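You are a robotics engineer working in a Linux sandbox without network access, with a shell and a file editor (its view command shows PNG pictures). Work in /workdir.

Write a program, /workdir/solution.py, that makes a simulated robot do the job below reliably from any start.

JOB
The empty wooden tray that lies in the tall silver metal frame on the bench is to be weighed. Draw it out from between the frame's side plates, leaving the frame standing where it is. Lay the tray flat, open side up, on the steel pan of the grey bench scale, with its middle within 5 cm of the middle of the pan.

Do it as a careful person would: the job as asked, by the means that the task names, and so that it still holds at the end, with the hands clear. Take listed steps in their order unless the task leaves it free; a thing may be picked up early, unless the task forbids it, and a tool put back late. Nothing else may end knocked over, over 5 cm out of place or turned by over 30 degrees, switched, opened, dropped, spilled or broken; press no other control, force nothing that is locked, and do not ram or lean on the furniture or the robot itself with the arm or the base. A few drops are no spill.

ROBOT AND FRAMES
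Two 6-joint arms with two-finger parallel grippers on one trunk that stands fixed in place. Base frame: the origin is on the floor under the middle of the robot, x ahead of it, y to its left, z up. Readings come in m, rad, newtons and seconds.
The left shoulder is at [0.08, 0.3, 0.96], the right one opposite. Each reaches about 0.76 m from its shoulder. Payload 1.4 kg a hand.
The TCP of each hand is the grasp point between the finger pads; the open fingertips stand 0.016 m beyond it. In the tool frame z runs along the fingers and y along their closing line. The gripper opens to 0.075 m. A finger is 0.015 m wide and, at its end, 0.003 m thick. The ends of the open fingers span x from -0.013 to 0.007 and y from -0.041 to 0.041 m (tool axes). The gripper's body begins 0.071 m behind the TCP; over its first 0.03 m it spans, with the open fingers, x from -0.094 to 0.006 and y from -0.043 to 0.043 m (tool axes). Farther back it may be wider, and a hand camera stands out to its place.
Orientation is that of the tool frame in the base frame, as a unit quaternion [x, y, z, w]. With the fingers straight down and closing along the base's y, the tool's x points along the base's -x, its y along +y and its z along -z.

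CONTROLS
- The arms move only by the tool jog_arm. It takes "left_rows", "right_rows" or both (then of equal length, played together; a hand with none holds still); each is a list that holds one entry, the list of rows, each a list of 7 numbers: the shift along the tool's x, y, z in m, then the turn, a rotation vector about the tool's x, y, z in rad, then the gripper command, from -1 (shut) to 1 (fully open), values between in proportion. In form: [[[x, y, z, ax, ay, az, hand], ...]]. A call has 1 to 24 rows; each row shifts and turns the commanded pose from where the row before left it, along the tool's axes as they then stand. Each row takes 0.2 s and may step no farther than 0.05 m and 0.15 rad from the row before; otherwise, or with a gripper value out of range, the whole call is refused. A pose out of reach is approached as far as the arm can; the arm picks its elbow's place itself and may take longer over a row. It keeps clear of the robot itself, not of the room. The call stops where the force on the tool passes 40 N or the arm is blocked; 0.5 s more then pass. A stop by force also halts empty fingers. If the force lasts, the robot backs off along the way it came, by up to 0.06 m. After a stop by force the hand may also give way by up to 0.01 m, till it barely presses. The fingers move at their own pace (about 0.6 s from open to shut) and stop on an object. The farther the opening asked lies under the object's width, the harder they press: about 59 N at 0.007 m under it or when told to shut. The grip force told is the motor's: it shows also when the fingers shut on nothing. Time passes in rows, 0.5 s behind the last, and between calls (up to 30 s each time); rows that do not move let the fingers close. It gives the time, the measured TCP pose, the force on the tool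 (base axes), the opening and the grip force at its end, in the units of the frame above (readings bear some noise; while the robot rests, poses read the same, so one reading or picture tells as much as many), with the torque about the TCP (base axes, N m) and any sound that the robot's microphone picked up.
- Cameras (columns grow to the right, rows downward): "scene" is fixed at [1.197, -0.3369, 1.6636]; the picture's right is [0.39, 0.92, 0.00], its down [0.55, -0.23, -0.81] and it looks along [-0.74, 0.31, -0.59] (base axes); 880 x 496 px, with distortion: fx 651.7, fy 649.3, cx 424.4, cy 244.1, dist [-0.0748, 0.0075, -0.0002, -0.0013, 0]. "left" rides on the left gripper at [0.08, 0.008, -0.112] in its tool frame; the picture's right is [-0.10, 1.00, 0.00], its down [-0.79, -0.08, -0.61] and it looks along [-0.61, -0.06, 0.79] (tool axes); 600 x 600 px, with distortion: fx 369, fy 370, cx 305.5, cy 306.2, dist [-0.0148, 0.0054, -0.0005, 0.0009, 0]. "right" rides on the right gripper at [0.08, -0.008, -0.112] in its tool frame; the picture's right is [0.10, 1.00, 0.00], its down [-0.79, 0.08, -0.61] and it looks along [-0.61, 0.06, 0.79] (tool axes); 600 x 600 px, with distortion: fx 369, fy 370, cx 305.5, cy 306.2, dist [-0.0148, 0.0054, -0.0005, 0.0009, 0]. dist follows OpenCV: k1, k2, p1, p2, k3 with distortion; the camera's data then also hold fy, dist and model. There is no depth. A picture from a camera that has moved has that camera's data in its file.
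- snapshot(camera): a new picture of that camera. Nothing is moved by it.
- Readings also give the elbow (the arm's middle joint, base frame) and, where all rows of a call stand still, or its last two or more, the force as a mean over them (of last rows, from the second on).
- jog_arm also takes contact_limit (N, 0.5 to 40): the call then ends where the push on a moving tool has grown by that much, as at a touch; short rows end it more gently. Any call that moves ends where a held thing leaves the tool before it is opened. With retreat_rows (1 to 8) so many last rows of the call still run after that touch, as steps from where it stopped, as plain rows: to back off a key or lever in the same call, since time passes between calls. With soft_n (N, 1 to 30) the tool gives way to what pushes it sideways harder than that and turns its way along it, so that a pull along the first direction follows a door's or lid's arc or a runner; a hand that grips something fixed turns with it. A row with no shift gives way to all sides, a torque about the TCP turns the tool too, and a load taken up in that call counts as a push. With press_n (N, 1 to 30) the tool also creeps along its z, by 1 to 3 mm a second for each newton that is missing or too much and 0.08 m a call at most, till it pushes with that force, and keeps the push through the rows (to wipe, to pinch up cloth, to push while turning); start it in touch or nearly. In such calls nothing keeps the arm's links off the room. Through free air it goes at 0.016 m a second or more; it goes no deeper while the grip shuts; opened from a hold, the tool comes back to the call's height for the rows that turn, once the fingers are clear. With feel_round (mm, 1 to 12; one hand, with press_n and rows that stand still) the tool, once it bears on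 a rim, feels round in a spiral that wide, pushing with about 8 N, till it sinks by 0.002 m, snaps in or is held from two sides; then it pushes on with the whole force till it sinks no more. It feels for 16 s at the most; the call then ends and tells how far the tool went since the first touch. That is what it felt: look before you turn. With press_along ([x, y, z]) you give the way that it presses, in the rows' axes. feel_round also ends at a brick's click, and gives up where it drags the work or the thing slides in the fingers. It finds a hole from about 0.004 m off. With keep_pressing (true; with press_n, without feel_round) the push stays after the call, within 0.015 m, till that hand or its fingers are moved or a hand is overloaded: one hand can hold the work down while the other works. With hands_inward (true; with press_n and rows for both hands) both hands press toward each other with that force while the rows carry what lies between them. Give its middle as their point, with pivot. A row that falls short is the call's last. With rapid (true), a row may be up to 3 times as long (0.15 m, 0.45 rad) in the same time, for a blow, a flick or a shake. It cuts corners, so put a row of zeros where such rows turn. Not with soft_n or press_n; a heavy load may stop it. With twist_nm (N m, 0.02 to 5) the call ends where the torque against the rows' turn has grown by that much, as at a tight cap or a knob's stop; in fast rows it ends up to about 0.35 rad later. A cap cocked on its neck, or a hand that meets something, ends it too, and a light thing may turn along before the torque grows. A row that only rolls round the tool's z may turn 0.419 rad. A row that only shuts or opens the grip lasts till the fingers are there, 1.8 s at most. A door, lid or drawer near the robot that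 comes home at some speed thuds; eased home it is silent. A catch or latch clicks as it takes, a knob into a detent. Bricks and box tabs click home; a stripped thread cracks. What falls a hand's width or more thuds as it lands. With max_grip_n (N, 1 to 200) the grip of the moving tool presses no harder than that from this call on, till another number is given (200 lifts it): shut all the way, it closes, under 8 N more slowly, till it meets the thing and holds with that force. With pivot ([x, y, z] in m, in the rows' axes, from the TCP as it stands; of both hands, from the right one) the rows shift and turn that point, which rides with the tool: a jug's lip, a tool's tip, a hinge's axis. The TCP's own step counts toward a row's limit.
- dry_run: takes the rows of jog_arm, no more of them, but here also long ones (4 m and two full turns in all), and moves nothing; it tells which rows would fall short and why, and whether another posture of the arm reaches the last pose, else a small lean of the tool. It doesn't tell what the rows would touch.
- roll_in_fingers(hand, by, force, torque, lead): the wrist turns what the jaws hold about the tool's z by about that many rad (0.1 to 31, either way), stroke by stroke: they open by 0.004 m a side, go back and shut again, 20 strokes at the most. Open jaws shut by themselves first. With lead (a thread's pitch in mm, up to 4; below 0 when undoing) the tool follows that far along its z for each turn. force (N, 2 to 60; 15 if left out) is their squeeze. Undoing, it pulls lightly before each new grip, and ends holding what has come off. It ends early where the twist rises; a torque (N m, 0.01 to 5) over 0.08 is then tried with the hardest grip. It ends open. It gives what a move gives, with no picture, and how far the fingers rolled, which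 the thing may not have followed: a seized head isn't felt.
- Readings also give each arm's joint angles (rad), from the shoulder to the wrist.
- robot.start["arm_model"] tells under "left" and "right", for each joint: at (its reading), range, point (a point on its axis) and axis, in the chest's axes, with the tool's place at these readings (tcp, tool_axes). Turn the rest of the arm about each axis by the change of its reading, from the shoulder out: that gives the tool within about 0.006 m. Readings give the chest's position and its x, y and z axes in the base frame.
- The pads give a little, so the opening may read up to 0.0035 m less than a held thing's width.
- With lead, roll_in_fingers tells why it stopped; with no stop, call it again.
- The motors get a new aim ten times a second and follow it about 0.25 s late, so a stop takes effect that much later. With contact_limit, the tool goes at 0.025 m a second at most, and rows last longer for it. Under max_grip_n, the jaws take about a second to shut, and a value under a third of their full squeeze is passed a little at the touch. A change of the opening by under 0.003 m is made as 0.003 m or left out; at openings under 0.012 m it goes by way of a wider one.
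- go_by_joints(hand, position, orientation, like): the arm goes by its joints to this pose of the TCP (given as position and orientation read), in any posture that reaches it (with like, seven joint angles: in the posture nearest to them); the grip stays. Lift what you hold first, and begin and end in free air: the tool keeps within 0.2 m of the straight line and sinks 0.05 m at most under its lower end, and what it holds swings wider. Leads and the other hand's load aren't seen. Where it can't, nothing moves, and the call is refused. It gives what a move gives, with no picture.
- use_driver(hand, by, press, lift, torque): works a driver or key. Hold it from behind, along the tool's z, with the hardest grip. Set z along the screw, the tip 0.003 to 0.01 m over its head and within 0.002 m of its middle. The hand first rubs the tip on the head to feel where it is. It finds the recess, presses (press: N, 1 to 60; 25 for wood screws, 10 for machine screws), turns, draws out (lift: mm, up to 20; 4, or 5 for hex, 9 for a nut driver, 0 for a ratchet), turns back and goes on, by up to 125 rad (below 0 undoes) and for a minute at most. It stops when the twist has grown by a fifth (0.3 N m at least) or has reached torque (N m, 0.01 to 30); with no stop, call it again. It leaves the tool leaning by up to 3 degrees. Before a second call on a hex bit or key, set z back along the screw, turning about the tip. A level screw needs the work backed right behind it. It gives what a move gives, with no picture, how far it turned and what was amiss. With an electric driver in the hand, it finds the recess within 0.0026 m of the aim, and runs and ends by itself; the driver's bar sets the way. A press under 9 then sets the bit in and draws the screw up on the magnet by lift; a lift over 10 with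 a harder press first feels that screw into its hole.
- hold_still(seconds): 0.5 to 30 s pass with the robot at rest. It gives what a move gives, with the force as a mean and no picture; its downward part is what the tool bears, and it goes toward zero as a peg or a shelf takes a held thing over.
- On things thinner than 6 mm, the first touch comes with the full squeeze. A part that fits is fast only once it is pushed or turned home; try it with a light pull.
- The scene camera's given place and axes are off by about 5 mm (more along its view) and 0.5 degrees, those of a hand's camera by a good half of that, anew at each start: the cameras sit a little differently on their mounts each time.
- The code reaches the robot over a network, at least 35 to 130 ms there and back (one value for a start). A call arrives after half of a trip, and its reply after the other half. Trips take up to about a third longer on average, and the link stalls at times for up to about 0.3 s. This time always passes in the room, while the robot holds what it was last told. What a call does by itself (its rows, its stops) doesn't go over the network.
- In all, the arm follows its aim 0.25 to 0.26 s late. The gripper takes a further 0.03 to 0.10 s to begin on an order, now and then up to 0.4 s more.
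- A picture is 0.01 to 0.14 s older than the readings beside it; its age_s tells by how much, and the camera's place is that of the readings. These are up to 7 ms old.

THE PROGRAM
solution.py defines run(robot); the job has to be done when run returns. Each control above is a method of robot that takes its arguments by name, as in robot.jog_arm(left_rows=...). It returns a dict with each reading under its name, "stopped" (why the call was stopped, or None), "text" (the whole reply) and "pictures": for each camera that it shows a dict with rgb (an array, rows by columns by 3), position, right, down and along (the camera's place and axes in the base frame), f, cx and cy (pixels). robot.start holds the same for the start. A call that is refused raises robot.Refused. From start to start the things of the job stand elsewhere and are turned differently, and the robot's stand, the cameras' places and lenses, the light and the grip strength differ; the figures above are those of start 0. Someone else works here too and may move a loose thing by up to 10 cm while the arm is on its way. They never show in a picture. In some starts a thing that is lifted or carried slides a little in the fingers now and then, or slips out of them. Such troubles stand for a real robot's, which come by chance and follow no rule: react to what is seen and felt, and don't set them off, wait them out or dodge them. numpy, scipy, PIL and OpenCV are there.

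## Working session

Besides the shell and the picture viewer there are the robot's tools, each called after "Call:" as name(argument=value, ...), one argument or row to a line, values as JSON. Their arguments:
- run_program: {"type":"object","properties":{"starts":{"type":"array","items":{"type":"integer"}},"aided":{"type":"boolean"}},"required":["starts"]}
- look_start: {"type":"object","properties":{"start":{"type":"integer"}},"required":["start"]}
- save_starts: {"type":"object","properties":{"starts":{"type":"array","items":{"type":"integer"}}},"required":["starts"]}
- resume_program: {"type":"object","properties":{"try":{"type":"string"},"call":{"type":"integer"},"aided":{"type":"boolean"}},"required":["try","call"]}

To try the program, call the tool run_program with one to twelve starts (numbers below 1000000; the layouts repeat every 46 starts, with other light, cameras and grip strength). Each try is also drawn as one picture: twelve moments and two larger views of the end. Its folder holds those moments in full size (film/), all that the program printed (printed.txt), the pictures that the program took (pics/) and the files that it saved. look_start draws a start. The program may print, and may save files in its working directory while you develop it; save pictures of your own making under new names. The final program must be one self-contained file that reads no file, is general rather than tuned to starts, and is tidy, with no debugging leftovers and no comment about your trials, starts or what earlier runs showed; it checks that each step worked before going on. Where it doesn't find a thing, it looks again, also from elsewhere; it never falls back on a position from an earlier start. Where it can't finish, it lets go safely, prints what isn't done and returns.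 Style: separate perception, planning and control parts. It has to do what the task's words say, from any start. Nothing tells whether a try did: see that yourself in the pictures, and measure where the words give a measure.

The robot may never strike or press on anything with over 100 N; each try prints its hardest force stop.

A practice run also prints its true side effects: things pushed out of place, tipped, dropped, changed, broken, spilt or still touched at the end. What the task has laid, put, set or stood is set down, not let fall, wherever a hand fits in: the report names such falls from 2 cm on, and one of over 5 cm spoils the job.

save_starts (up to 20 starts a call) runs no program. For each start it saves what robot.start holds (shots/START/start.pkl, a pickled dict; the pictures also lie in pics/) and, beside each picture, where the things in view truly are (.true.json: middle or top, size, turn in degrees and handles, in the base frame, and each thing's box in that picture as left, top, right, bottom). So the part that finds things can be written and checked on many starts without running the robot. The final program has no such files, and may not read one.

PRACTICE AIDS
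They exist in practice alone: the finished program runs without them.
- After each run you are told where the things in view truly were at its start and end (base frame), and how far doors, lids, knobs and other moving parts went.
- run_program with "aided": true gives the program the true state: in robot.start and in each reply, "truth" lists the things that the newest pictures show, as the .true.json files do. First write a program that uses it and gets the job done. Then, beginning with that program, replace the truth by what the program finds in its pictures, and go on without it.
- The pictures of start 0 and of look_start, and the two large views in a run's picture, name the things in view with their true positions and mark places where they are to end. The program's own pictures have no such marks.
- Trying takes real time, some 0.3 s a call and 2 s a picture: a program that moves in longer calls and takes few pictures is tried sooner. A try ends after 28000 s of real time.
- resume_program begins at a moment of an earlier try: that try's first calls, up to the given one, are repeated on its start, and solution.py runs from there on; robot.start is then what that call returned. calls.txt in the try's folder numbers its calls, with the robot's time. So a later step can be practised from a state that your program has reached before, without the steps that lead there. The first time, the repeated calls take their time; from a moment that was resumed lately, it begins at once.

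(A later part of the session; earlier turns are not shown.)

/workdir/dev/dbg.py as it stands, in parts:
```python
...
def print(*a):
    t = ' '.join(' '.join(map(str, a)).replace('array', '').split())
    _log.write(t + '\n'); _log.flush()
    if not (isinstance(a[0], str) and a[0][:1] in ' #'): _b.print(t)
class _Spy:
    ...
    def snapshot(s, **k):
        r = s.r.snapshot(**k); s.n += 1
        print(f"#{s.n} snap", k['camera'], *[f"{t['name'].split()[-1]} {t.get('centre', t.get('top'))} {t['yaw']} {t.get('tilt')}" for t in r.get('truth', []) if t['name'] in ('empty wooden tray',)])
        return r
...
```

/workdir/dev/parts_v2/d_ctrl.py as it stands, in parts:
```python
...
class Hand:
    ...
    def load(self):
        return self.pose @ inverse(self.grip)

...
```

View /workdir/dev/a.jpg

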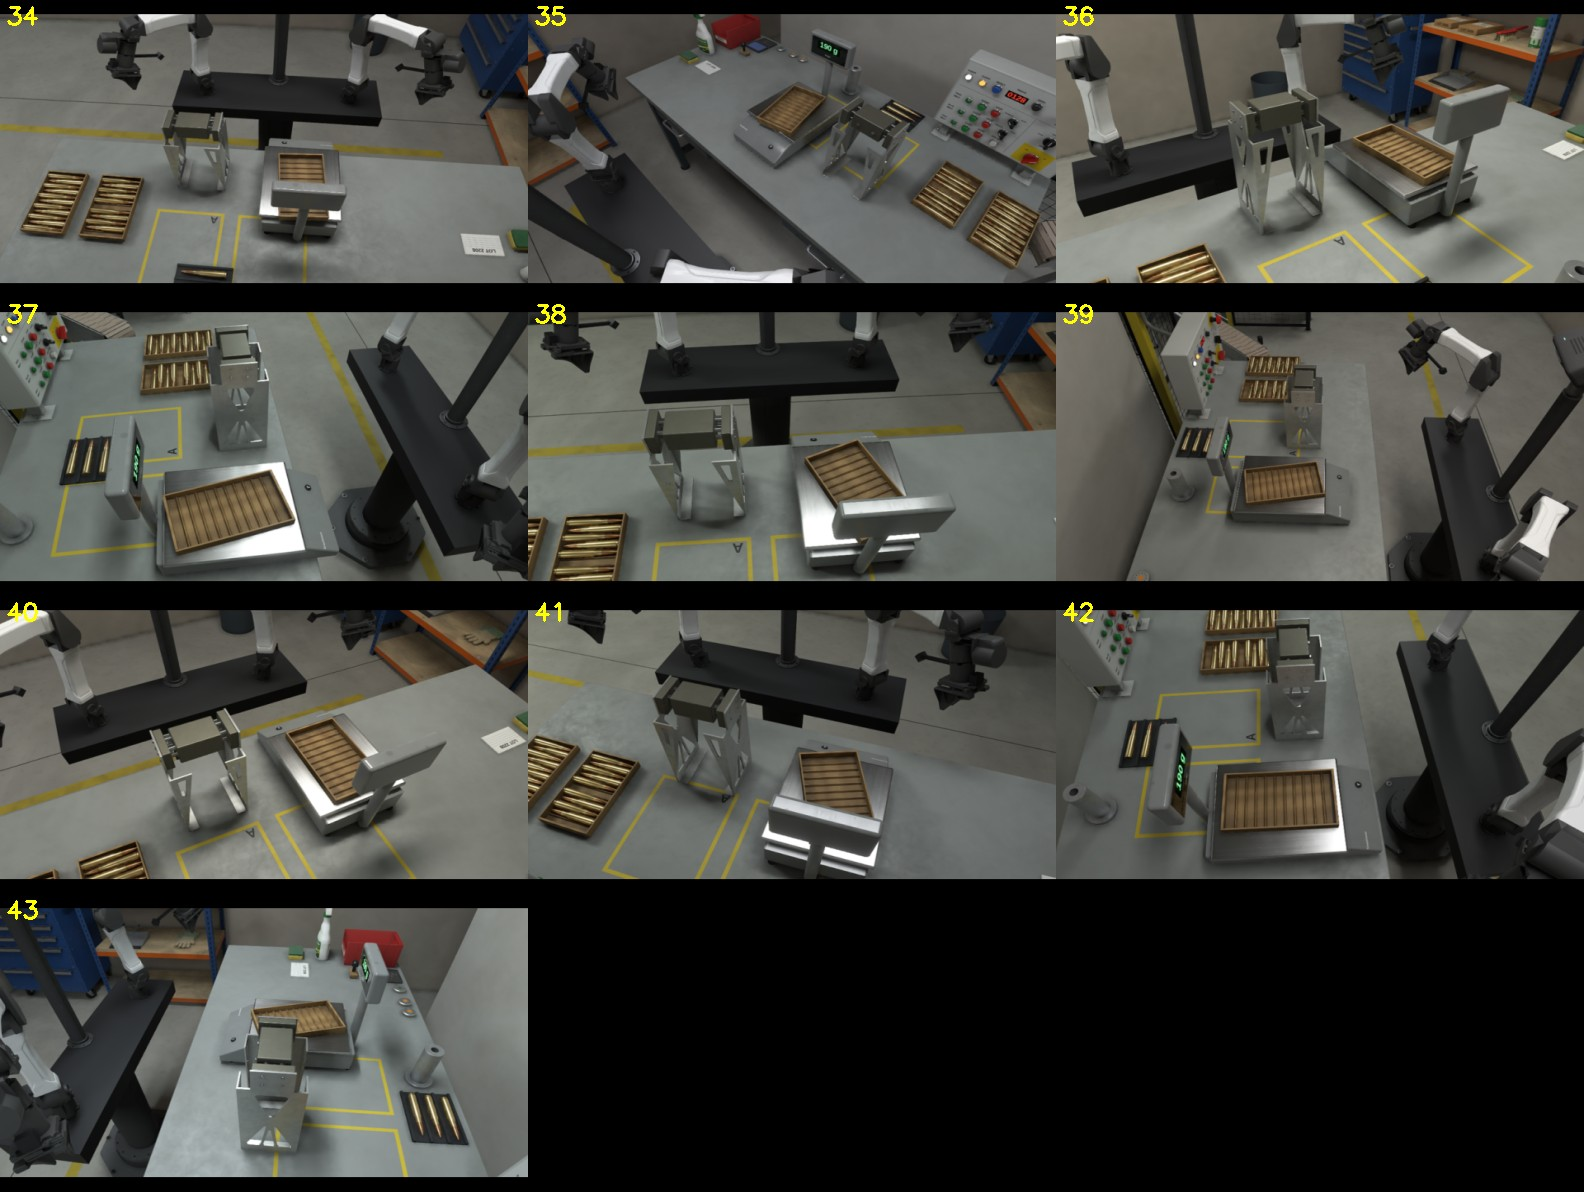

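View /workdir/dev/b.jpg

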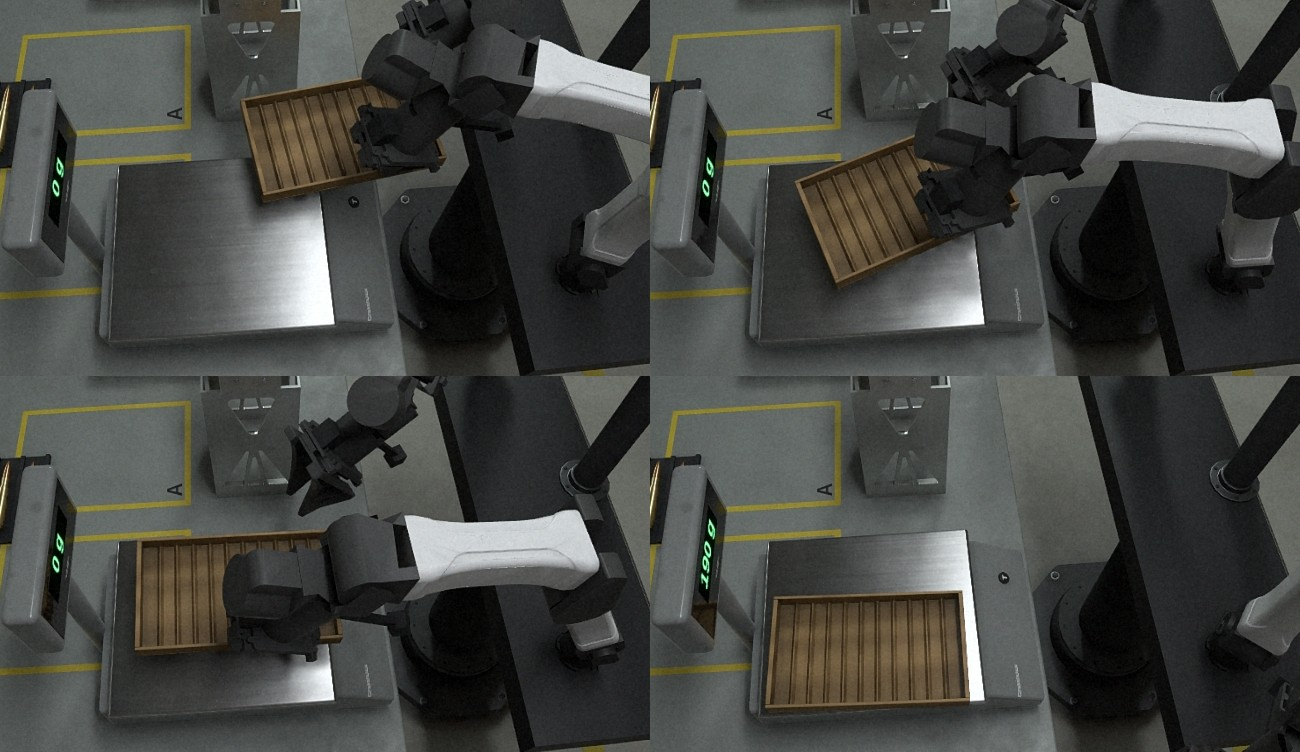

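```bash
cd /workdir; cp solution.py dev/final_044.py; cat > solution.py <<'EOF'
import pickle
def run(robot):
    r = robot.snapshot(camera='scene')
    pickle.dump({k: v for k, v in r.items()}, open('state.pkl', 'wb'))
    for k in ('time', 'left_position', 'left_orientation', 'left_opening', 'left_force', 'right_position', 'right_orientation'): print(k, r[k])
    print([t for t in r['truth'] if t['name'] == 'empty wooden tray'])
EOF
```

```text
(no output)
```

Call:
resume_program(
  try="044_start42",
  call=65,
  aided=true,
)

```text
start 42: the program crashed; ended at 163 s after 1 calls; force stops 0; side effects: empty tray is still touched; picture: runs/045_start42/film.png
truly, at the start (base frame, m): empty wooden tray middle [0.535, -0.08, 0.897], turned -90.0 degrees; bench scale pan top [0.595, 0.25, 0.985], turned -90.0 degrees; bench scale tare button middle [0.401, 0.19, 0.944], slid to -0.0 (shut 0.0, open 0.002); right bench drawer middle [0.499, -0.25, 0.752], slid to 0.0 (shut 0.0, open 0.36); brass cartridge middle [0.619, -0.36, 0.893], turned 3.0 degrees; bench scale middle [0.575, 0.25, 1.06], turned -90.0 degrees; brass cartridge middle [0.64, -0.36, 0.893], turned 3.0 degrees; brass cartridge middle [0.662, -0.36, 0.893], turned 3.0 degrees; left bench drawer middle [0.499, 0.65, 0.752], slid to 0.0 (shut 0.0, open 0.36); brass cartridge middle [0.683, -0.36, 0.893], turned 3.0 degrees; brass cartridge middle [0.619, -0.56, 0.893], turned 3.0 degrees; metal frame middle [0.535, -0.08, 1.045], turned -90.0 degrees; brass cartridge middle [0.597, -0.56, 0.893], turned 3.0 degrees; part-filled wooden tray middle [0.705, -0.36, 0.893], turned -90.0 degrees; brass cartridge middle [0.727, -0.36, 0.893], turned 3.0 degrees; brass cartridge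 middle [0.662, -0.56, 0.893], turned 3.0 degrees
truly, at the end (base frame, m): empty wooden tray middle [0.568, 0.241, 1.048], turned -90.0 degrees; bench scale pan top [0.595, 0.25, 0.985], turned -90.0 degrees; bench scale middle [0.575, 0.25, 1.06], turned -90.0 degrees; metal frame middle [0.535, -0.08, 1.045], turned -90.0 degrees
truly, parts that move: bench scale tare button slides from 0 (shut) to 2 (open) mm: -0 at the start, -0 to -0 on the way, -0 at the end; right bench drawer slides from 0 (shut) to 360 (open) mm: 0 at the start, 0 to 0 on the way, 0 at the end; left bench drawer slides from 0 (shut) to 360 (open) mm: 0 at the start, 0 to 0 on the way, 0 at the end
Traceback (most recent call last):
  File "solution.py", line 5, in run
    for k in ('time', 'left_position', 'left_orientation', 'left_opening', 'left_force', 'right_position', 'right_orientation'): print(k, r[k])
                                                                                                                                          ~^^^
KeyError: 'time'
```

Call:
resume_program(
  try="044_start42",
  call=66,
  aided=true,
)

```text
start 42: the program crashed; ended at 167 s after 1 calls; force stops 0; side effects: empty tray is still touched; picture: runs/046_start42/film.png
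truly, at the start (base frame, m): empty wooden tray middle [0.535, -0.08, 0.897], turned -90.0 degrees; bench scale pan top [0.595, 0.25, 0.985], turned -90.0 degrees; bench scale tare button middle [0.401, 0.19, 0.944], slid to -0.0 (shut 0.0, open 0.002); right bench drawer middle [0.499, -0.25, 0.752], slid to 0.0 (shut 0.0, open 0.36); brass cartridge middle [0.619, -0.36, 0.893], turned 3.0 degrees; bench scale middle [0.575, 0.25, 1.06], turned -90.0 degrees; brass cartridge middle [0.64, -0.36, 0.893], turned 3.0 degrees; brass cartridge middle [0.662, -0.36, 0.893], turned 3.0 degrees; left bench drawer middle [0.499, 0.65, 0.752], slid to 0.0 (shut 0.0, open 0.36); brass cartridge middle [0.683, -0.36, 0.893], turned 3.0 degrees; brass cartridge middle [0.619, -0.56, 0.893], turned 3.0 degrees; metal frame middle [0.535, -0.08, 1.045], turned -90.0 degrees; brass cartridge middle [0.597, -0.56, 0.893], turned 3.0 degrees; part-filled wooden tray middle [0.705, -0.36, 0.893], turned -90.0 degrees; brass cartridge middle [0.727, -0.36, 0.893], turned 3.0 degrees; brass cartridge middle [0.662, -0.56, 0.893], turned 3.0 degrees
truly, at the end (base frame, m): empty wooden tray middle [0.586, 0.243, 1.027], turned -92.0 degrees; bench scale middle [0.575, 0.25, 1.06], turned -90.0 degrees; metal frame middle [0.535, -0.08, 1.045], turned -90.0 degrees
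truly, parts that move: bench scale tare button slides from 0 (shut) to 2 (open) mm: -0 at the start, -0 to -0 on the way, -0 at the end; right bench drawer slides from 0 (shut) to 360 (open) mm: 0 at the start, 0 to 0 on the way, 0 at the end; left bench drawer slides from 0 (shut) to 360 (open) mm: 0 at the start, 0 to 0 on the way, 0 at the end
Traceback (most recent call last):
  File "solution.py", line 5, in run
    for k in ('time', 'left_position', 'left_orientation', 'left_opening', 'left_force', 'right_position', 'right_orientation'): print(k, r[k])
                                                                                                                                          ~^^^
KeyError: 'time'
```

```bash
cd /workdir; cat > solution.py <<'EOF'
def run(robot):
    r = robot.start
    print({k: r.get(k) for k in ('time', 'left_position', 'left_orientation', 'left_opening', 'left_force', 'left_joint angles', 'right_position', 'stopped')})
    robot.snapshot(camera='left')
    r = robot.snapshot(camera='scene')
    print([t for t in r['truth'] if t['name'] == 'empty wooden tray'])
EOF
```

```text
(no output)
```

Call:
resume_program(
  try="044_start42",
  call=73,
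  aided=true,
)

```text
start 42: the program ran to its end; ended at 175 s after 2 calls; force stops 0; side effects: none; picture: runs/047_start42/film.png
truly, at the start (base frame, m): empty wooden tray middle [0.535, -0.08, 0.897], turned -90.0 degrees; bench scale pan top [0.595, 0.25, 0.985], turned -90.0 degrees; bench scale tare button middle [0.401, 0.19, 0.944], slid to -0.0 (shut 0.0, open 0.002); right bench drawer middle [0.499, -0.25, 0.752], slid to 0.0 (shut 0.0, open 0.36); brass cartridge middle [0.619, -0.36, 0.893], turned 3.0 degrees; bench scale middle [0.575, 0.25, 1.06], turned -90.0 degrees; brass cartridge middle [0.64, -0.36, 0.893], turned 3.0 degrees; brass cartridge middle [0.662, -0.36, 0.893], turned 3.0 degrees; left bench drawer middle [0.499, 0.65, 0.752], slid to 0.0 (shut 0.0, open 0.36); brass cartridge middle [0.683, -0.36, 0.893], turned 3.0 degrees; brass cartridge middle [0.619, -0.56, 0.893], turned 3.0 degrees; metal frame middle [0.535, -0.08, 1.045], turned -90.0 degrees; brass cartridge middle [0.597, -0.56, 0.893], turned 3.0 degrees; part-filled wooden tray middle [0.705, -0.36, 0.893], turned -90.0 degrees; brass cartridge middle [0.727, -0.36, 0.893], turned 3.0 degrees; brass cartridge middle [0.662, -0.56, 0.893], turned 3.0 degrees
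truly, at the end (base frame, m): empty wooden tray middle [0.594, 0.243, 0.998], turned -92.0 degrees; bench scale pan top [0.595, 0.25, 0.985], turned -90.0 degrees; bench scale middle [0.575, 0.25, 1.06], turned -90.0 degrees; metal frame middle [0.535, -0.08, 1.045], turned -90.0 degrees
truly, parts that move: bench scale tare button slides from 0 (shut) to 2 (open) mm: -0 at the start, -0 to -0 on the way, -0 at the end; right bench drawer slides from 0 (shut) to 360 (open) mm: 0 at the start, 0 to 0 on the way, 0 at the end; left bench drawer slides from 0 (shut) to 360 (open) mm: 0 at the start, 0 to 0 on the way, 0 at the end
{'time': 175.2, 'left_position': [0.5545, 0.3159, 1.0147], 'left_orientation': [0.029, 0.962, -0.002, 0.271], 'left_opening': 0.0337, 'left_force': [0.0, -1.0, 0.0], 'left_joint angles': [-0.038, 0.569, 0.0, 1.002, 1.023, 1.531, -0.087], 'right_position': [0.4733, 0.1211, 1.0684], 'stopped': None}
[{'name': 'empty wooden tray', 'centre': [0.594, 0.243, 0.998], 'size': [0.146, 0.25, 0.027], 'yaw': -92.0, 'tilt': 0, 'foot_top_z': [0.985, 1.012]}]
```

Call:
resume_program(
  try="044_start42",
  call=75,
  aided=true,
)

```text
start 42: the program ran to its end; ended at 178 s after 2 calls; force stops 0; side effects: none; picture: runs/048_start42/film.png
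truly, at the start (base frame, m): empty wooden tray middle [0.535, -0.08, 0.897], turned -90.0 degrees; bench scale pan top [0.595, 0.25, 0.985], turned -90.0 degrees; bench scale tare button middle [0.401, 0.19, 0.944], slid to -0.0 (shut 0.0, open 0.002); right bench drawer middle [0.499, -0.25, 0.752], slid to 0.0 (shut 0.0, open 0.36); brass cartridge middle [0.619, -0.36, 0.893], turned 3.0 degrees; bench scale middle [0.575, 0.25, 1.06], turned -90.0 degrees; brass cartridge middle [0.64, -0.36, 0.893], turned 3.0 degrees; brass cartridge middle [0.662, -0.36, 0.893], turned 3.0 degrees; left bench drawer middle [0.499, 0.65, 0.752], slid to 0.0 (shut 0.0, open 0.36); brass cartridge middle [0.683, -0.36, 0.893], turned 3.0 degrees; brass cartridge middle [0.619, -0.56, 0.893], turned 3.0 degrees; metal frame middle [0.535, -0.08, 1.045], turned -90.0 degrees; brass cartridge middle [0.597, -0.56, 0.893], turned 3.0 degrees; part-filled wooden tray middle [0.705, -0.36, 0.893], turned -90.0 degrees; brass cartridge middle [0.727, -0.36, 0.893], turned 3.0 degrees; brass cartridge middle [0.662, -0.56, 0.893], turned 3.0 degrees
truly, at the end (base frame, m): empty wooden tray middle [0.594, 0.243, 0.998], turned -92.0 degrees; bench scale pan top [0.595, 0.25, 0.985], turned -90.0 degrees; bench scale middle [0.575, 0.25, 1.06], turned -90.0 degrees; metal frame middle [0.535, -0.08, 1.045], turned -90.0 degrees
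truly, parts that move: bench scale tare button slides from 0 (shut) to 2 (open) mm: -0 at the start, -0 to -0 on the way, -0 at the end; right bench drawer slides from 0 (shut) to 360 (open) mm: 0 at the start, 0 to 0 on the way, 0 at the end; left bench drawer slides from 0 (shut) to 360 (open) mm: 0 at the start, 0 to 0 on the way, 0 at the end
{'time': 177.5, 'left_position': [0.5501, 0.3156, 1.06], 'left_orientation': [0.029, 0.962, -0.003, 0.271], 'left_opening': 0.0337, 'left_force': [3.6, -0.9, 4.2], 'left_joint angles': [-0.038, 0.649, 0.0, 0.677, 1.267, 1.529, -0.087], 'right_position': [0.4734, 0.1211, 1.0683], 'stopped': None}
[{'name': 'empty wooden tray', 'centre': [0.594, 0.243, 0.998], 'size': [0.146, 0.25, 0.027], 'yaw': -92.0, 'tilt': 0, 'foot_top_z': [0.985, 1.012]}]
```

Call:
resume_program(
  try="044_start42",
  call=76,
  aided=true,
)

```text
start 42: the program ran to its end; ended at 180 s after 2 calls; force stops 0; side effects: none; picture: runs/049_start42/film.png
truly, at the start (base frame, m): empty wooden tray middle [0.535, -0.08, 0.897], turned -90.0 degrees; bench scale pan top [0.595, 0.25, 0.985], turned -90.0 degrees; bench scale tare button middle [0.401, 0.19, 0.944], slid to -0.0 (shut 0.0, open 0.002); right bench drawer middle [0.499, -0.25, 0.752], slid to 0.0 (shut 0.0, open 0.36); brass cartridge middle [0.619, -0.36, 0.893], turned 3.0 degrees; bench scale middle [0.575, 0.25, 1.06], turned -90.0 degrees; brass cartridge middle [0.64, -0.36, 0.893], turned 3.0 degrees; brass cartridge middle [0.662, -0.36, 0.893], turned 3.0 degrees; left bench drawer middle [0.499, 0.65, 0.752], slid to 0.0 (shut 0.0, open 0.36); brass cartridge middle [0.683, -0.36, 0.893], turned 3.0 degrees; brass cartridge middle [0.619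, -0.56, 0.893], turned 3.0 degrees; metal frame middle [0.535, -0.08, 1.045], turned -90.0 degrees; brass cartridge middle [0.597, -0.56, 0.893], turned 3.0 degrees; part-filled wooden tray middle [0.705, -0.36, 0.893], turned -90.0 degrees; brass cartridge middle [0.727, -0.36, 0.893], turned 3.0 degrees; brass cartridge middle [0.662, -0.56, 0.893], turned 3.0 degrees
truly, at the end (base frame, m): empty wooden tray middle [0.596, 0.283, 0.998], turned -92.0 degrees; bench scale pan top [0.595, 0.25, 0.985], turned -90.0 degrees; bench scale middle [0.575, 0.25, 1.06], turned -90.0 degrees; metal frame middle [0.535, -0.08, 1.045], turned -90.0 degrees
truly, parts that move: bench scale tare button slides from 0 (shut) to 2 (open) mm: -0 at the start, -0 to -0 on the way, -0 at the end; right bench drawer slides from 0 (shut) to 360 (open) mm: 0 at the start, 0 to 0 on the way, 0 at the end; left bench drawer slides from 0 (shut) to 360 (open) mm: 0 at the start, 0 to 0 on the way, 0 at the end
{'time': 179.8, 'left_position': [0.4993, 0.345, 1.0671], 'left_orientation': [-0.055, 0.939, 0.016, 0.338], 'left_opening': 0.0337, 'left_force': [7.0, -0.8, 5.1], 'left_joint angles': [-0.103, 0.222, 0.0, 1.337, 0.892, 1.574, 0.014], 'right_position': [0.4733, 0.1212, 1.0684], 'stopped': None}
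[{'name': 'empty wooden tray', 'centre': [0.596, 0.276, 0.998], 'size': [0.146, 0.25, 0.027], 'yaw': -92.0, 'tilt': 0, 'foot_top_z': [0.985, 1.012]}]
```

```bash
cd /workdir; ls runs/048_start42/pics runs/049_start42/pics; cd dev; python3 - <<'EOF'
from vis import *
ims=[]
for r in ('048','049'):
    for c in ('scene','left'):
        f=sorted(glob.glob(f'/workdir/runs/{r}_start42/pics/*_{c}.png'))[-1]; im=cv2.imread(f)
        im=cv2.resize(im[200:496,200:700],None,fx=1.6,fy=1.6) if c=='scene' else cv2.resize(im,(474,474))
        ims.append((255*(im/255.)**0.7).astype(np.uint8))
cv2.imwrite('a.jpg',np.vstack([np.hstack([ims[0][:473],ims[1][:473]]),np.hstack([ims[2][:473],ims[3][:473]])]))
st=pickle.load(open('/workdir/runs/045_start42/state.pkl','rb')) if False else None
EOF
```

```text
runs/048_start42/pics:
096_left.json
096_left.png
097_scene.json
097_scene.png

runs/049_start42/pics:
097_left.json
097_left.png
098_scene.json
098_scene.png
```

View /workdir/dev/a.jpg

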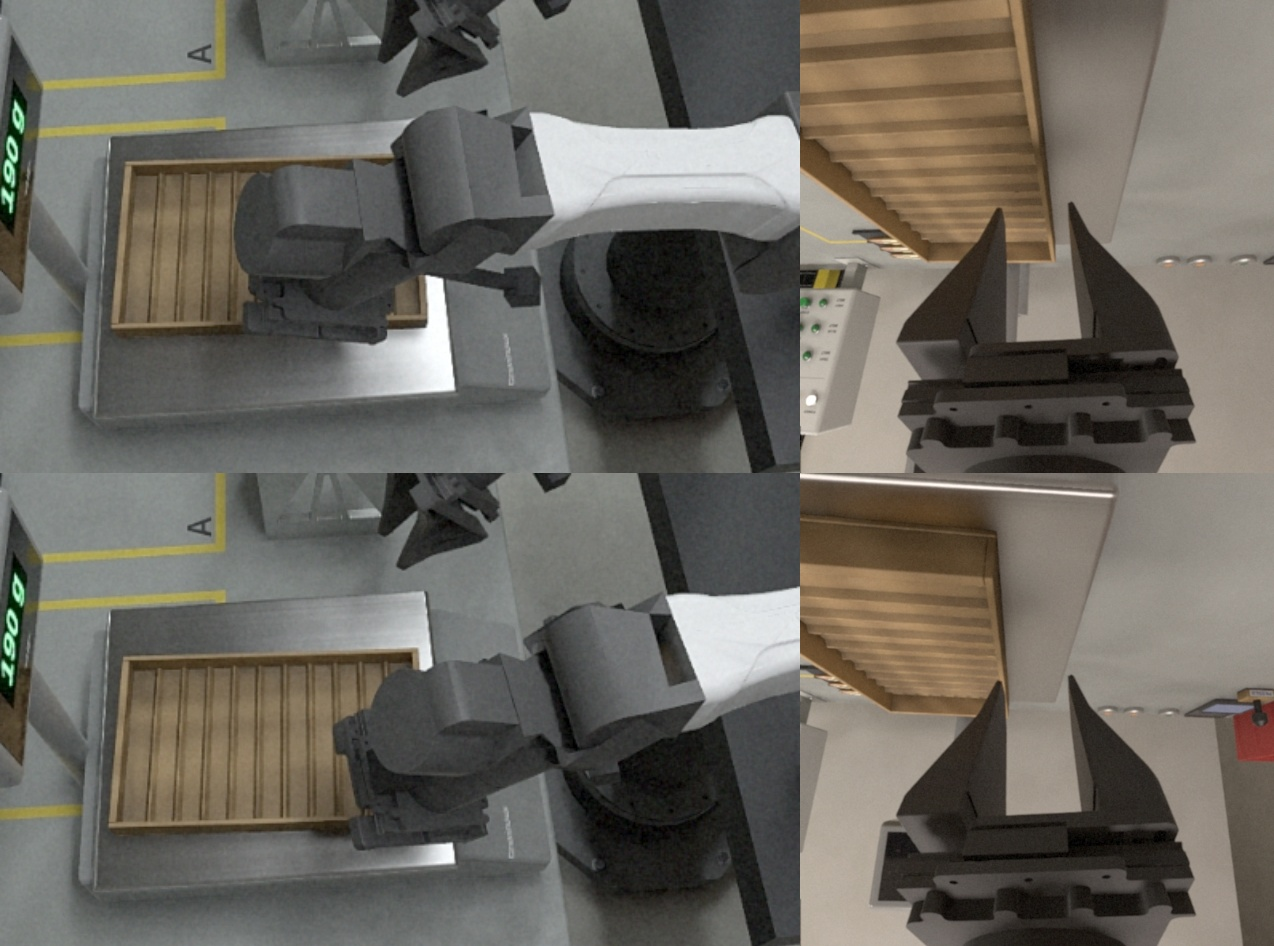

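```bash
cd /workdir; cp dev/final_044.py solution.py; cmp solution.py runs/044_start42/solution.py && echo same
```

```text
same
```

Call:
run_program(
  starts=[461,463,465,469,472,474,477,480,483,487,504,505],
)

```text
start 461: the program ran to its end; ended at 185 s after 82 calls; force stops 0; side effects: none; picture: runs/050_start461/film.png
truly, at the start (base frame, m): empty wooden tray middle [0.63, -0.241, 0.897], turned -90.0 degrees; bench scale pan top [0.69, 0.089, 0.985], turned -90.0 degrees; right bench drawer middle [0.499, -0.45, 0.752], slid to 0.0 (shut 0.0, open 0.36); left bench drawer middle [0.499, 0.45, 0.752], slid to 0.0 (shut 0.0, open 0.36); bench scale tare button middle [0.496, 0.029, 0.944], slid to -0.0 (shut 0.0, open 0.002); metal frame middle [0.63, -0.241, 1.045], turned -90.0 degrees; bench scale middle [0.67, 0.089, 1.06], turned -90.0 degrees
truly, at the end (base frame, m): empty wooden tray middle [0.676, 0.078, 0.998], turned -72.0 degrees; bench scale pan top [0.69, 0.089, 0.985], turned -90.0 degrees; right bench drawer middle [0.499, -0.45, 0.752], slid to 0.0 (shut 0.0, open 0.36)
truly, parts that move: right bench drawer slides from 0 (shut) to 360 (open) mm: 0 at the start, 0 to 0 on the way, 0 at the end; left bench drawer slides from 0 (shut) to 360 (open) mm: 0 at the start, 0 to 0 on the way, 0 at the end; bench scale tare button slides from 0 (shut) to 2 (open) mm: -0 at the start, -0 to -0 on the way, -0 at the end
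Done: the tray lies on the pan.

start 463: the program ran to its end; ended at 196 s after 88 calls; force stops 0; side effects: none; picture: runs/050_start463/film.png
truly, at the start (base frame, m): empty wooden tray middle [0.481, 0.02, 0.897], turned -90.0 degrees; bench scale pan top [0.541, 0.35, 0.985], turned -90.0 degrees; bench scale tare button middle [0.347, 0.29, 0.944], slid to -0.0 (shut 0.0, open 0.002); brass cartridge middle [0.543, -0.26, 0.893], turned 3.0 degrees; brass cartridge middle [0.565, -0.26, 0.893], turned 3.0 degrees; right bench drawer middle [0.499, -0.15, 0.752], slid to 0.0 (shut 0.0, open 0.36); brass cartridge middle [0.586, -0.26, 0.893], turned 3.0 degrees; brass cartridge middle [0.565, -0.46, 0.893], turned 3.0 degrees; brass cartridge middle [0.543, -0.46, 0.893], turned 3.0 degrees; brass cartridge middle [0.608, -0.26, 0.893], turned 3.0 degrees; brass cartridge middle [0.629, -0.26, 0.893], turned 3.0 degrees; bench scale middle [0.521, 0.35, 1.06], turned -90.0 degrees; brass cartridge middle [0.586, -0.46, 0.893], turned 3.0 degrees; brass cartridge middle [0.608, -0.46, 0.893], turned 3.0 degrees; part-filled wooden tray middle [0.651, -0.26, 0.893], turned -90.0 degrees; brass cartridge middle [0.673, -0.26, 0.893], turned 3.0 degrees
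truly, at the end (base frame, m): empty wooden tray middle [0.544, 0.345, 0.998], turned -90.0 degrees; bench scale pan top [0.541, 0.35, 0.985], turned -90.0 degrees; brass cartridge middle [0.543, -0.46, 0.893], turned 3.0 degrees; bench scale middle [0.521, 0.35, 1.06], turned -90.0 degrees; brass cartridge middle [0.565, -0.46, 0.893], turned 3.0 degrees; brass cartridge middle [0.586, -0.46, 0.893], turned 3.0 degrees; brass cartridge middle [0.608, -0.46, 0.893], turned 3.0 degrees; brass cartridge middle [0.629, -0.46, 0.893], turned 3.0 degrees; brass cartridge middle [0.543, -0.26, 0.893], turned 3.0 degrees
truly, parts that move: bench scale tare button slides from 0 (shut) to 2 (open) mm: -0 at the start, -0 to -0 on the way, -0 at the end; right bench drawer slides from 0 (shut) to 360 (open) mm: 0 at the start, 0 to 0 on the way, 0 at the end
Done: the tray lies on the pan.

start 465: the program ran to its end; ended at 150 s after 67 calls; force stops 0; side effects: none; picture: runs/050_start465/film.png
truly, at the start (base frame, m): empty wooden tray middle [0.58, -0.275, 0.897], turned -90.0 degrees; bench scale pan top [0.64, 0.055, 0.985], turned -90.0 degrees; left bench drawer middle [0.449, 0.4, 0.752], slid to 0.0 (shut 0.0, open 0.36); bench scale tare button middle [0.446, -0.005, 0.944], slid to -0.0 (shut 0.0, open 0.002); right bench drawer middle [0.449, -0.5, 0.752], slid to 0.0 (shut 0.0, open 0.36); metal frame middle [0.58, -0.275, 1.045], turned -90.0 degrees; bench scale middle [0.62, 0.055, 1.06], turned -90.0 degrees; brass cartridge middle [0.642, -0.555, 0.893], turned 3.0 degrees
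truly, at the end (base frame, m): empty wooden tray middle [0.654, 0.063, 0.998], turned -40.0 degrees; bench scale pan top [0.64, 0.055, 0.985], turned -90.0 degrees; right bench drawer middle [0.449, -0.5, 0.752], slid to 0.0 (shut 0.0, open 0.36); left bench drawer middle [0.449, 0.4, 0.752], slid to 0.0 (shut 0.0, open 0.36); metal frame middle [0.58, -0.275, 1.045], turned -90.0 degrees; brass cartridge middle [0.642, -0.555, 0.893], turned 3.0 degrees
truly, parts that move: left bench drawer slides from 0 (shut) to 360 (open) mm: 0 at the start, 0 to 0 on the way, 0 at the end; bench scale tare button slides from 0 (shut) to 2 (open) mm: -0 at the start, -0 to -0 on the way, -0 at the end; right bench drawer slides from 0 (shut) to 360 (open) mm: 0 at the start, 0 to 0 on the way, 0 at the end
Done: the tray lies on the pan.

start 469: the program ran to its end; ended at 199 s after 96 calls; force stops 0; side effects: none; picture: runs/050_start469/film.png
truly, at the start (base frame, m): empty wooden tray middle [0.675, -0.13, 0.897], turned -90.0 degrees; bench scale pan top [0.735, 0.2, 0.985], turned -90.0 degrees; right bench drawer middle [0.499, -0.3, 0.752], slid to 0.0 (shut 0.0, open 0.36); bench scale tare button middle [0.541, 0.14, 0.944], slid to -0.0 (shut 0.0, open 0.002); left bench drawer middle [0.499, 0.6, 0.752], slid to 0.0 (shut 0.0, open 0.36); bench scale middle [0.715, 0.2, 1.06], turned -90.0 degrees; brass cartridge middle [0.737, -0.41, 0.893], turned 3.0 degrees
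truly, at the end (base frame, m): empty wooden tray middle [0.746, 0.197, 0.998], turned -41.0 degrees; bench scale pan top [0.735, 0.2, 0.985], turned -90.0 degrees; left bench drawer middle [0.499, 0.6, 0.752], slid to 0.0 (shut 0.0, open 0.36)
truly, parts that move: right bench drawer slides from 0 (shut) to 360 (open) mm: 0 at the start, 0 to 0 on the way, 0 at the end; bench scale tare button slides from 0 (shut) to 2 (open) mm: -0 at the start, -0 to -0 on the way, -0 at the end; left bench drawer slides from 0 (shut) to 360 (open) mm: 0 at the start, 0 to 0 on the way, 0 at the end
Done: the tray lies on the pan.

start 472: the program ran to its end; ended at 194 s after 88 calls; force stops 0; side effects: none; picture: runs/050_start472/film.png
truly, at the start (base frame, m): empty wooden tray middle [0.587, -0.13, 0.897], turned -90.0 degrees; bench scale pan top [0.647, 0.2, 0.985], turned -90.0 degrees; bench scale tare button middle [0.453, 0.14, 0.944], slid to -0.0 (shut 0.0, open 0.002); right bench drawer middle [0.549, -0.3, 0.752], slid to 0.0 (shut 0.0, open 0.36); bench scale middle [0.627, 0.2, 1.06], turned -90.0 degrees; brass cartridge middle [0.649, -0.41, 0.893], turned 3.0 degrees; brass cartridge middle [0.671, -0.41, 0.893], turned 3.0 degrees; brass cartridge middle [0.692, -0.41, 0.893], turned 3.0 degrees; metal frame middle [0.587, -0.13, 1.045], turned -90.0 degrees; left bench drawer middle [0.549, 0.6, 0.752], slid to 0.0 (shut 0.0, open 0.36); brass cartridge middle [0.714, -0.41, 0.893], turned 3.0 degrees; brass cartridge middle [0.735, -0.41, 0.893], turned 3.0 degrees
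truly, at the end (base frame, m): empty wooden tray middle [0.654, 0.184, 0.998], turned -88.0 degrees; bench scale pan top [0.647, 0.2, 0.985], turned -90.0 degrees
truly, parts that move: bench scale tare button slides from 0 (shut) to 2 (open) mm: -0 at the start, -0 to -0 on the way, -0 at the end; right bench drawer slides from 0 (shut) to 360 (open) mm: 0 at the start, 0 to 0 on the way, 0 at the end; left bench drawer slides from 0 (shut) to 360 (open) mm: 0 at the start, 0 to 0 on the way, 0 at the end
Done: the tray lies on the pan.

start 474: the program ran to its end; ended at 195 s after 89 calls; force stops 0; side effects: none; picture: runs/050_start474/film.png
truly, at the start (base frame, m): empty wooden tray middle [0.503, 0.02, 0.897], turned -90.0 degrees; bench scale pan top [0.563, 0.35, 0.985], turned -90.0 degrees; brass cartridge middle [0.565, -0.26, 0.893], turned 3.0 degrees; right bench drawer middle [0.499, -0.15, 0.752], slid to 0.0 (shut 0.0, open 0.36); brass cartridge middle [0.587, -0.26, 0.893], turned 3.0 degrees; brass cartridge middle [0.608, -0.26, 0.893], turned 3.0 degrees; brass cartridge middle [0.587, -0.46, 0.893], turned 3.0 degrees; brass cartridge middle [0.565, -0.46, 0.893], turned 3.0 degrees; brass cartridge middle [0.63, -0.26, 0.893], turned 3.0 degrees; brass cartridge middle [0.651, -0.26, 0.893], turned 3.0 degrees; bench scale middle [0.543, 0.35, 1.06], turned -90.0 degrees; brass cartridge middle [0.608, -0.46, 0.893], turned 3.0 degrees; brass cartridge middle [0.63, -0.46, 0.893], turned 3.0 degrees; part-filled wooden tray middle [0.673, -0.26, 0.893], turned -90.0 degrees; brass cartridge middle [0.651, -0.46, 0.893], turned 3.0 degrees; brass cartridge middle [0.695, -0.26, 0.893], turned 3.0 degrees
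truly, at the end (base frame, m): empty wooden tray middle [0.576, 0.347, 0.998], turned -90.0 degrees; bench scale pan top [0.563, 0.35, 0.985], turned -90.0 degrees; brass cartridge middle [0.565, -0.46, 0.893], turned 3.0 degrees; bench scale middle [0.543, 0.35, 1.06], turned -90.0 degrees; brass cartridge middle [0.587, -0.46, 0.893], turned 3.0 degrees; brass cartridge middle [0.608, -0.46, 0.893], turned 3.0 degrees; brass cartridge middle [0.63, -0.46, 0.893], turned 3.0 degrees; brass cartridge middle [0.565, -0.26, 0.893], turned 3.0 degrees; brass cartridge middle [0.651, -0.46, 0.893], turned 3.0 degrees
truly, parts that move: right bench drawer slides from 0 (shut) to 360 (open) mm: 0 at the start, 0 to 0 on the way, 0 at the end; bench scale tare button slides from 0 (shut) to 2 (open) mm: -0 at the start, -0 to -0 on the way, -0 at the end
Done: the tray lies on the pan.

start 477: the program ran to its end; ended at 208 s after 99 calls; force stops 0; side effects: none; picture: runs/050_start477/film.png
truly, at the start (base frame, m): empty wooden tray middle [0.495, 0.02, 0.897], turned -90.0 degrees; bench scale pan top [0.555, 0.35, 0.985], turned -90.0 degrees; brass cartridge middle [0.557, -0.26, 0.893], turned 3.0 degrees; right bench drawer middle [0.499, -0.15, 0.752], slid to 0.0 (shut 0.0, open 0.36); brass cartridge middle [0.579, -0.26, 0.893], turned 3.0 degrees; brass cartridge middle [0.6, -0.26, 0.893], turned 3.0 degrees; brass cartridge middle [0.579, -0.46, 0.893], turned 3.0 degrees; brass cartridge middle [0.557, -0.46, 0.893], turned 3.0 degrees; brass cartridge middle [0.622, -0.26, 0.893], turned 3.0 degrees; brass cartridge middle [0.643, -0.26, 0.893], turned 3.0 degrees; brass cartridge middle [0.6, -0.46, 0.893],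 turned 3.0 degrees; brass cartridge middle [0.622, -0.46, 0.893], turned 3.0 degrees; bench scale middle [0.535, 0.35, 1.06], turned -90.0 degrees; part-filled wooden tray middle [0.665, -0.26, 0.893], turned -90.0 degrees; brass cartridge middle [0.687, -0.26, 0.893], turned 3.0 degrees; brass cartridge middle [0.643, -0.46, 0.893], turned 3.0 degrees
truly, at the end (base frame, m): empty wooden tray middle [0.563, 0.358, 0.998], turned -91.0 degrees; bench scale pan top [0.555, 0.35, 0.985], turned -90.0 degrees; brass cartridge middle [0.557, -0.46, 0.893], turned 3.0 degrees; bench scale middle [0.535, 0.35, 1.06], turned -90.0 degrees; brass cartridge middle [0.579, -0.46, 0.893], turned 3.0 degrees; brass cartridge middle [0.6, -0.46, 0.893], turned 3.0 degrees; brass cartridge middle [0.622, -0.46, 0.893], turned 3.0 degrees; brass cartridge middle [0.557, -0.26, 0.893], turned 3.0 degrees; brass cartridge middle [0.643, -0.46, 0.893], turned 3.0 degrees
truly, parts that move: right bench drawer slides from 0 (shut) to 360 (open) mm: 0 at the start, 0 to 0 on the way, 0 at the end; bench scale tare button slides from 0 (shut) to 2 (open) mm: -0 at the start, -0 to -0 on the way, -0 at the end; left bench drawer slides from 0 (shut) to 360 (open) mm: 0 at the start, 0 to 0 on the way, 0 at the end
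Done: the tray lies on the pan.

start 480: the program ran to its end; ended at 190 s after 85 calls; force stops 0; side effects: none; picture: runs/050_start480/film.png
truly, at the start (base frame, m): empty wooden tray middle [0.537, -0.03, 0.897], turned -90.0 degrees; bench scale pan top [0.597, 0.3, 0.985], turned -90.0 degrees; bench scale tare button middle [0.403, 0.24, 0.944], slid to -0.0 (shut 0.0, open 0.002); right bench drawer middle [0.549, -0.2, 0.752], slid to 0.0 (shut 0.0, open 0.36); bench scale middle [0.577, 0.3, 1.06], turned -90.0 degrees; brass cartridge middle [0.642, -0.31, 0.893], turned 3.0 degrees; brass cartridge middle [0.664, -0.31, 0.893], turned 3.0 degrees; brass cartridge middle [0.621, -0.51, 0.893], turned 3.0 degrees; brass cartridge middle [0.599, -0.51, 0.893], turned 3.0 degrees; brass cartridge middle [0.685, -0.31, 0.893], turned 3.0 degrees; part-filled wooden tray middle [0.707, -0.31, 0.893], turned -90.0 degrees; brass cartridge middle [0.664, -0.51, 0.893], turned 3.0 degrees; brass cartridge middle [0.642, -0.51, 0.893], turned 3.0 degrees; brass cartridge middle [0.729, -0.31, 0.893], turned 3.0 degrees; metal frame middle [0.537, -0.03, 1.045], turned -90.0 degrees; left bench drawer middle [0.549, 0.7, 0.752], slid to 0.0 (shut 0.0, open 0.36)
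truly, at the end (base frame, m): empty wooden tray middle [0.596, 0.301, 0.998], turned -90.0 degrees; bench scale pan top [0.597, 0.3, 0.985], turned -90.0 degrees; bench scale tare button middle [0.403, 0.24, 0.944], slid to -0.0 (shut 0.0, open 0.002); brass cartridge middle [0.599, -0.51, 0.893], turned 3.0 degrees; brass cartridge middle [0.621, -0.51, 0.893], turned 3.0 degrees; bench scale middle [0.577, 0.3, 1.06], turned -90.0 degrees; brass cartridge middle [0.642, -0.51, 0.893], turned 3.0 degrees; brass cartridge middle [0.664, -0.51, 0.893], turned 3.0 degrees
truly, parts that move: bench scale tare button slides from 0 (shut) to 2 (open) mm: -0 at the start, -0 to -0 on the way, -0 at the end; right bench drawer slides from 0 (shut) to 360 (open) mm: 0 at the start, 0 to 0 on the way, 0 at the end; left bench drawer slides from 0 (shut) to 360 (open) mm: 0 at the start, 0 to 0 on the way, 0 at the end
Done: the tray lies on the pan.

start 483: the program ran to its end; ended at 210 s after 100 calls; force stops 1, the hardest at 40 N; side effects: none; picture: runs/050_start483/film.png
truly, at the start (base frame, m): empty wooden tray middle [0.68, -0.276, 0.897], turned -90.0 degrees; bench scale pan top [0.74, 0.054, 0.985], turned -90.0 degrees; left bench drawer middle [0.549, 0.4, 0.752], slid to 0.0 (shut 0.0, open 0.36); right bench drawer middle [0.549, -0.5, 0.752], slid to 0.0 (shut 0.0, open 0.36); bench scale tare button middle [0.546, -0.006, 0.944], slid to -0.0 (shut 0.0, open 0.002); metal frame middle [0.68, -0.276, 1.045], turned -90.0 degrees
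truly, at the end (base frame, m): empty wooden tray middle [0.728, 0.049, 0.998], turned -80.0 degrees; bench scale pan top [0.74, 0.054, 0.985], turned -90.0 degrees; right bench drawer middle [0.549, -0.5, 0.752], slid to 0.0 (shut 0.0, open 0.36)
truly, parts that move: left bench drawer slides from 0 (shut) to 360 (open) mm: 0 at the start, 0 to 0 on the way, 0 at the end; right bench drawer slides from 0 (shut) to 360 (open) mm: 0 at the start, 0 to 0 on the way, 0 at the end; bench scale tare button slides from 0 (shut) to 2 (open) mm: -0 at the start, -0 to -0 on the way, -0 at the end
Setback: a move stopped in row 2 (right hand): the force on the tool passed its limit at 40 N (the readings are from after the stop); the commanded pose is now the measured one.
Done: the tray lies on the pan.

start 487: the program ran to its end; ended at 182 s after 84 calls; force stops 0; side effects: none; picture: runs/050_start487/film.png
truly, at the start (base frame, m): empty wooden tray middle [0.63, -0.242, 0.897], turned -90.0 degrees; bench scale pan top [0.69, 0.088, 0.985], turned -90.0 degrees; right bench drawer middle [0.499, -0.45, 0.752], slid to 0.0 (shut 0.0, open 0.36); left bench drawer middle [0.499, 0.45, 0.752], slid to 0.0 (shut 0.0, open 0.36); bench scale tare button middle [0.496, 0.028, 0.944], slid to -0.0 (shut 0.0, open 0.002); metal frame middle [0.63, -0.242, 1.045], turned -90.0 degrees; bench scale middle [0.67, 0.088, 1.06], turned -90.0 degrees
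truly, at the end (base frame, m): empty wooden tray middle [0.682, 0.082, 0.998], turned -70.0 degrees; bench scale pan top [0.69, 0.088, 0.985], turned -90.0 degrees; right bench drawer middle [0.499, -0.45, 0.752], slid to 0.0 (shut 0.0, open 0.36)
truly, parts that move: right bench drawer slides from 0 (shut) to 360 (open) mm: 0 at the start, 0 to 0 on the way, 0 at the end; left bench drawer slides from 0 (shut) to 360 (open) mm: 0 at the start, 0 to 0 on the way, 0 at the end; bench scale tare button slides from 0 (shut) to 2 (open) mm: -0 at the start, -0 to -0 on the way, -0 at the end
Done: the tray lies on the pan.

start 504: the program ran to its end; ended at 188 s after 85 calls; force stops 0; side effects: none; picture: runs/050_start504/film.png
truly, at the start (base frame, m): empty wooden tray middle [0.535, -0.08, 0.897], turned -90.0 degrees; bench scale pan top [0.595, 0.25, 0.985], turned -90.0 degrees; bench scale tare button middle [0.401, 0.19, 0.944], slid to -0.0 (shut 0.0, open 0.002); right bench drawer middle [0.499, -0.25, 0.752], slid to 0.0 (shut 0.0, open 0.36); brass cartridge middle [0.597, -0.36, 0.893], turned 3.0 degrees; brass cartridge middle [0.619, -0.36, 0.893], turned 3.0 degrees; bench scale middle [0.575, 0.25, 1.06], turned -90.0 degrees; brass cartridge middle [0.64, -0.36, 0.893], turned 3.0 degrees; brass cartridge middle [0.662, -0.36, 0.893], turned 3.0 degrees; left bench drawer middle [0.499, 0.65, 0.752], slid to 0.0 (shut 0.0, open 0.36); brass cartridge middle [0.683, -0.36, 0.893], turned 3.0 degrees; brass cartridge middle [0.619, -0.56, 0.893], turned 3.0 degrees; brass cartridge middle [0.597, -0.56, 0.893], turned 3.0 degrees; metal frame middle [0.535, -0.08, 1.045], turned -90.0 degrees; part-filled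 wooden tray middle [0.705, -0.36, 0.893], turned -90.0 degrees; brass cartridge middle [0.727, -0.36, 0.893], turned 3.0 degrees
truly, at the end (base frame, m): empty wooden tray middle [0.606, 0.273, 0.998], turned -87.0 degrees; bench scale pan top [0.595, 0.25, 0.985], turned -90.0 degrees; bench scale tare button middle [0.401, 0.19, 0.944], slid to -0.0 (shut 0.0, open 0.002); brass cartridge middle [0.597, -0.56, 0.893], turned 3.0 degrees; brass cartridge middle [0.619, -0.56, 0.893], turned 3.0 degrees; brass cartridge middle [0.597, -0.36, 0.893], turned 3.0 degrees; brass cartridge middle [0.64, -0.56, 0.893], turned 3.0 degrees; brass cartridge middle [0.619, -0.36, 0.893], turned 3.0 degrees; bench scale middle [0.575, 0.25, 1.06], turned -90.0 degrees; brass cartridge middle [0.662, -0.56, 0.893], turned 3.0 degrees; brass cartridge middle [0.64, -0.36, 0.893], turned 3.0 degrees
truly, parts that move: bench scale tare button slides from 0 (shut) to 2 (open) mm: -0 at the start, -0 to -0 on the way, -0 at the end; right bench drawer slides from 0 (shut) to 360 (open) mm: 0 at the start, 0 to 0 on the way, 0 at the end; left bench drawer slides from 0 (shut) to 360 (open) mm: 0 at the start, 0 to 0 on the way, 0 at the end
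Done: the tray lies on the pan.

start 505: the program ran to its end; ended at 177 s after 82 calls; force stops 0; side effects: none; picture: runs/050_start505/film.png
truly, at the start (base frame, m): empty wooden tray middle [0.63, -0.301, 0.897], turned -90.0 degrees; bench scale pan top [0.69, 0.029, 0.985], turned -90.0 degrees; left bench drawer middle [0.499, 0.35, 0.752], slid to 0.0 (shut 0.0, open 0.36); bench scale tare button middle [0.496, -0.031, 0.944], slid to -0.0 (shut 0.0, open 0.002); right bench drawer middle [0.499, -0.55, 0.752], slid to 0.0 (shut 0.0, open 0.36); metal frame middle [0.63, -0.301, 1.045], turned -90.0 degrees
truly, at the end (base frame, m): empty wooden tray middle [0.683, 0.037, 0.998], turned -73.0 degrees; bench scale pan top [0.69, 0.029, 0.985], turned -90.0 degrees; right bench drawer middle [0.499, -0.55, 0.752], slid to 0.0 (shut 0.0, open 0.36)
truly, parts that move: left bench drawer slides from 0 (shut) to 360 (open) mm: 0 at the start, 0 to 0 on the way, 0 at the end; bench scale tare button slides from 0 (shut) to 2 (open) mm: -0 at the start, -0 to -0 on the way, -0 at the end; right bench drawer slides from 0 (shut) to 360 (open) mm: 0 at the start, 0 to 0 on the way, 0 at the end
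Done: the tray lies on the pan.
```

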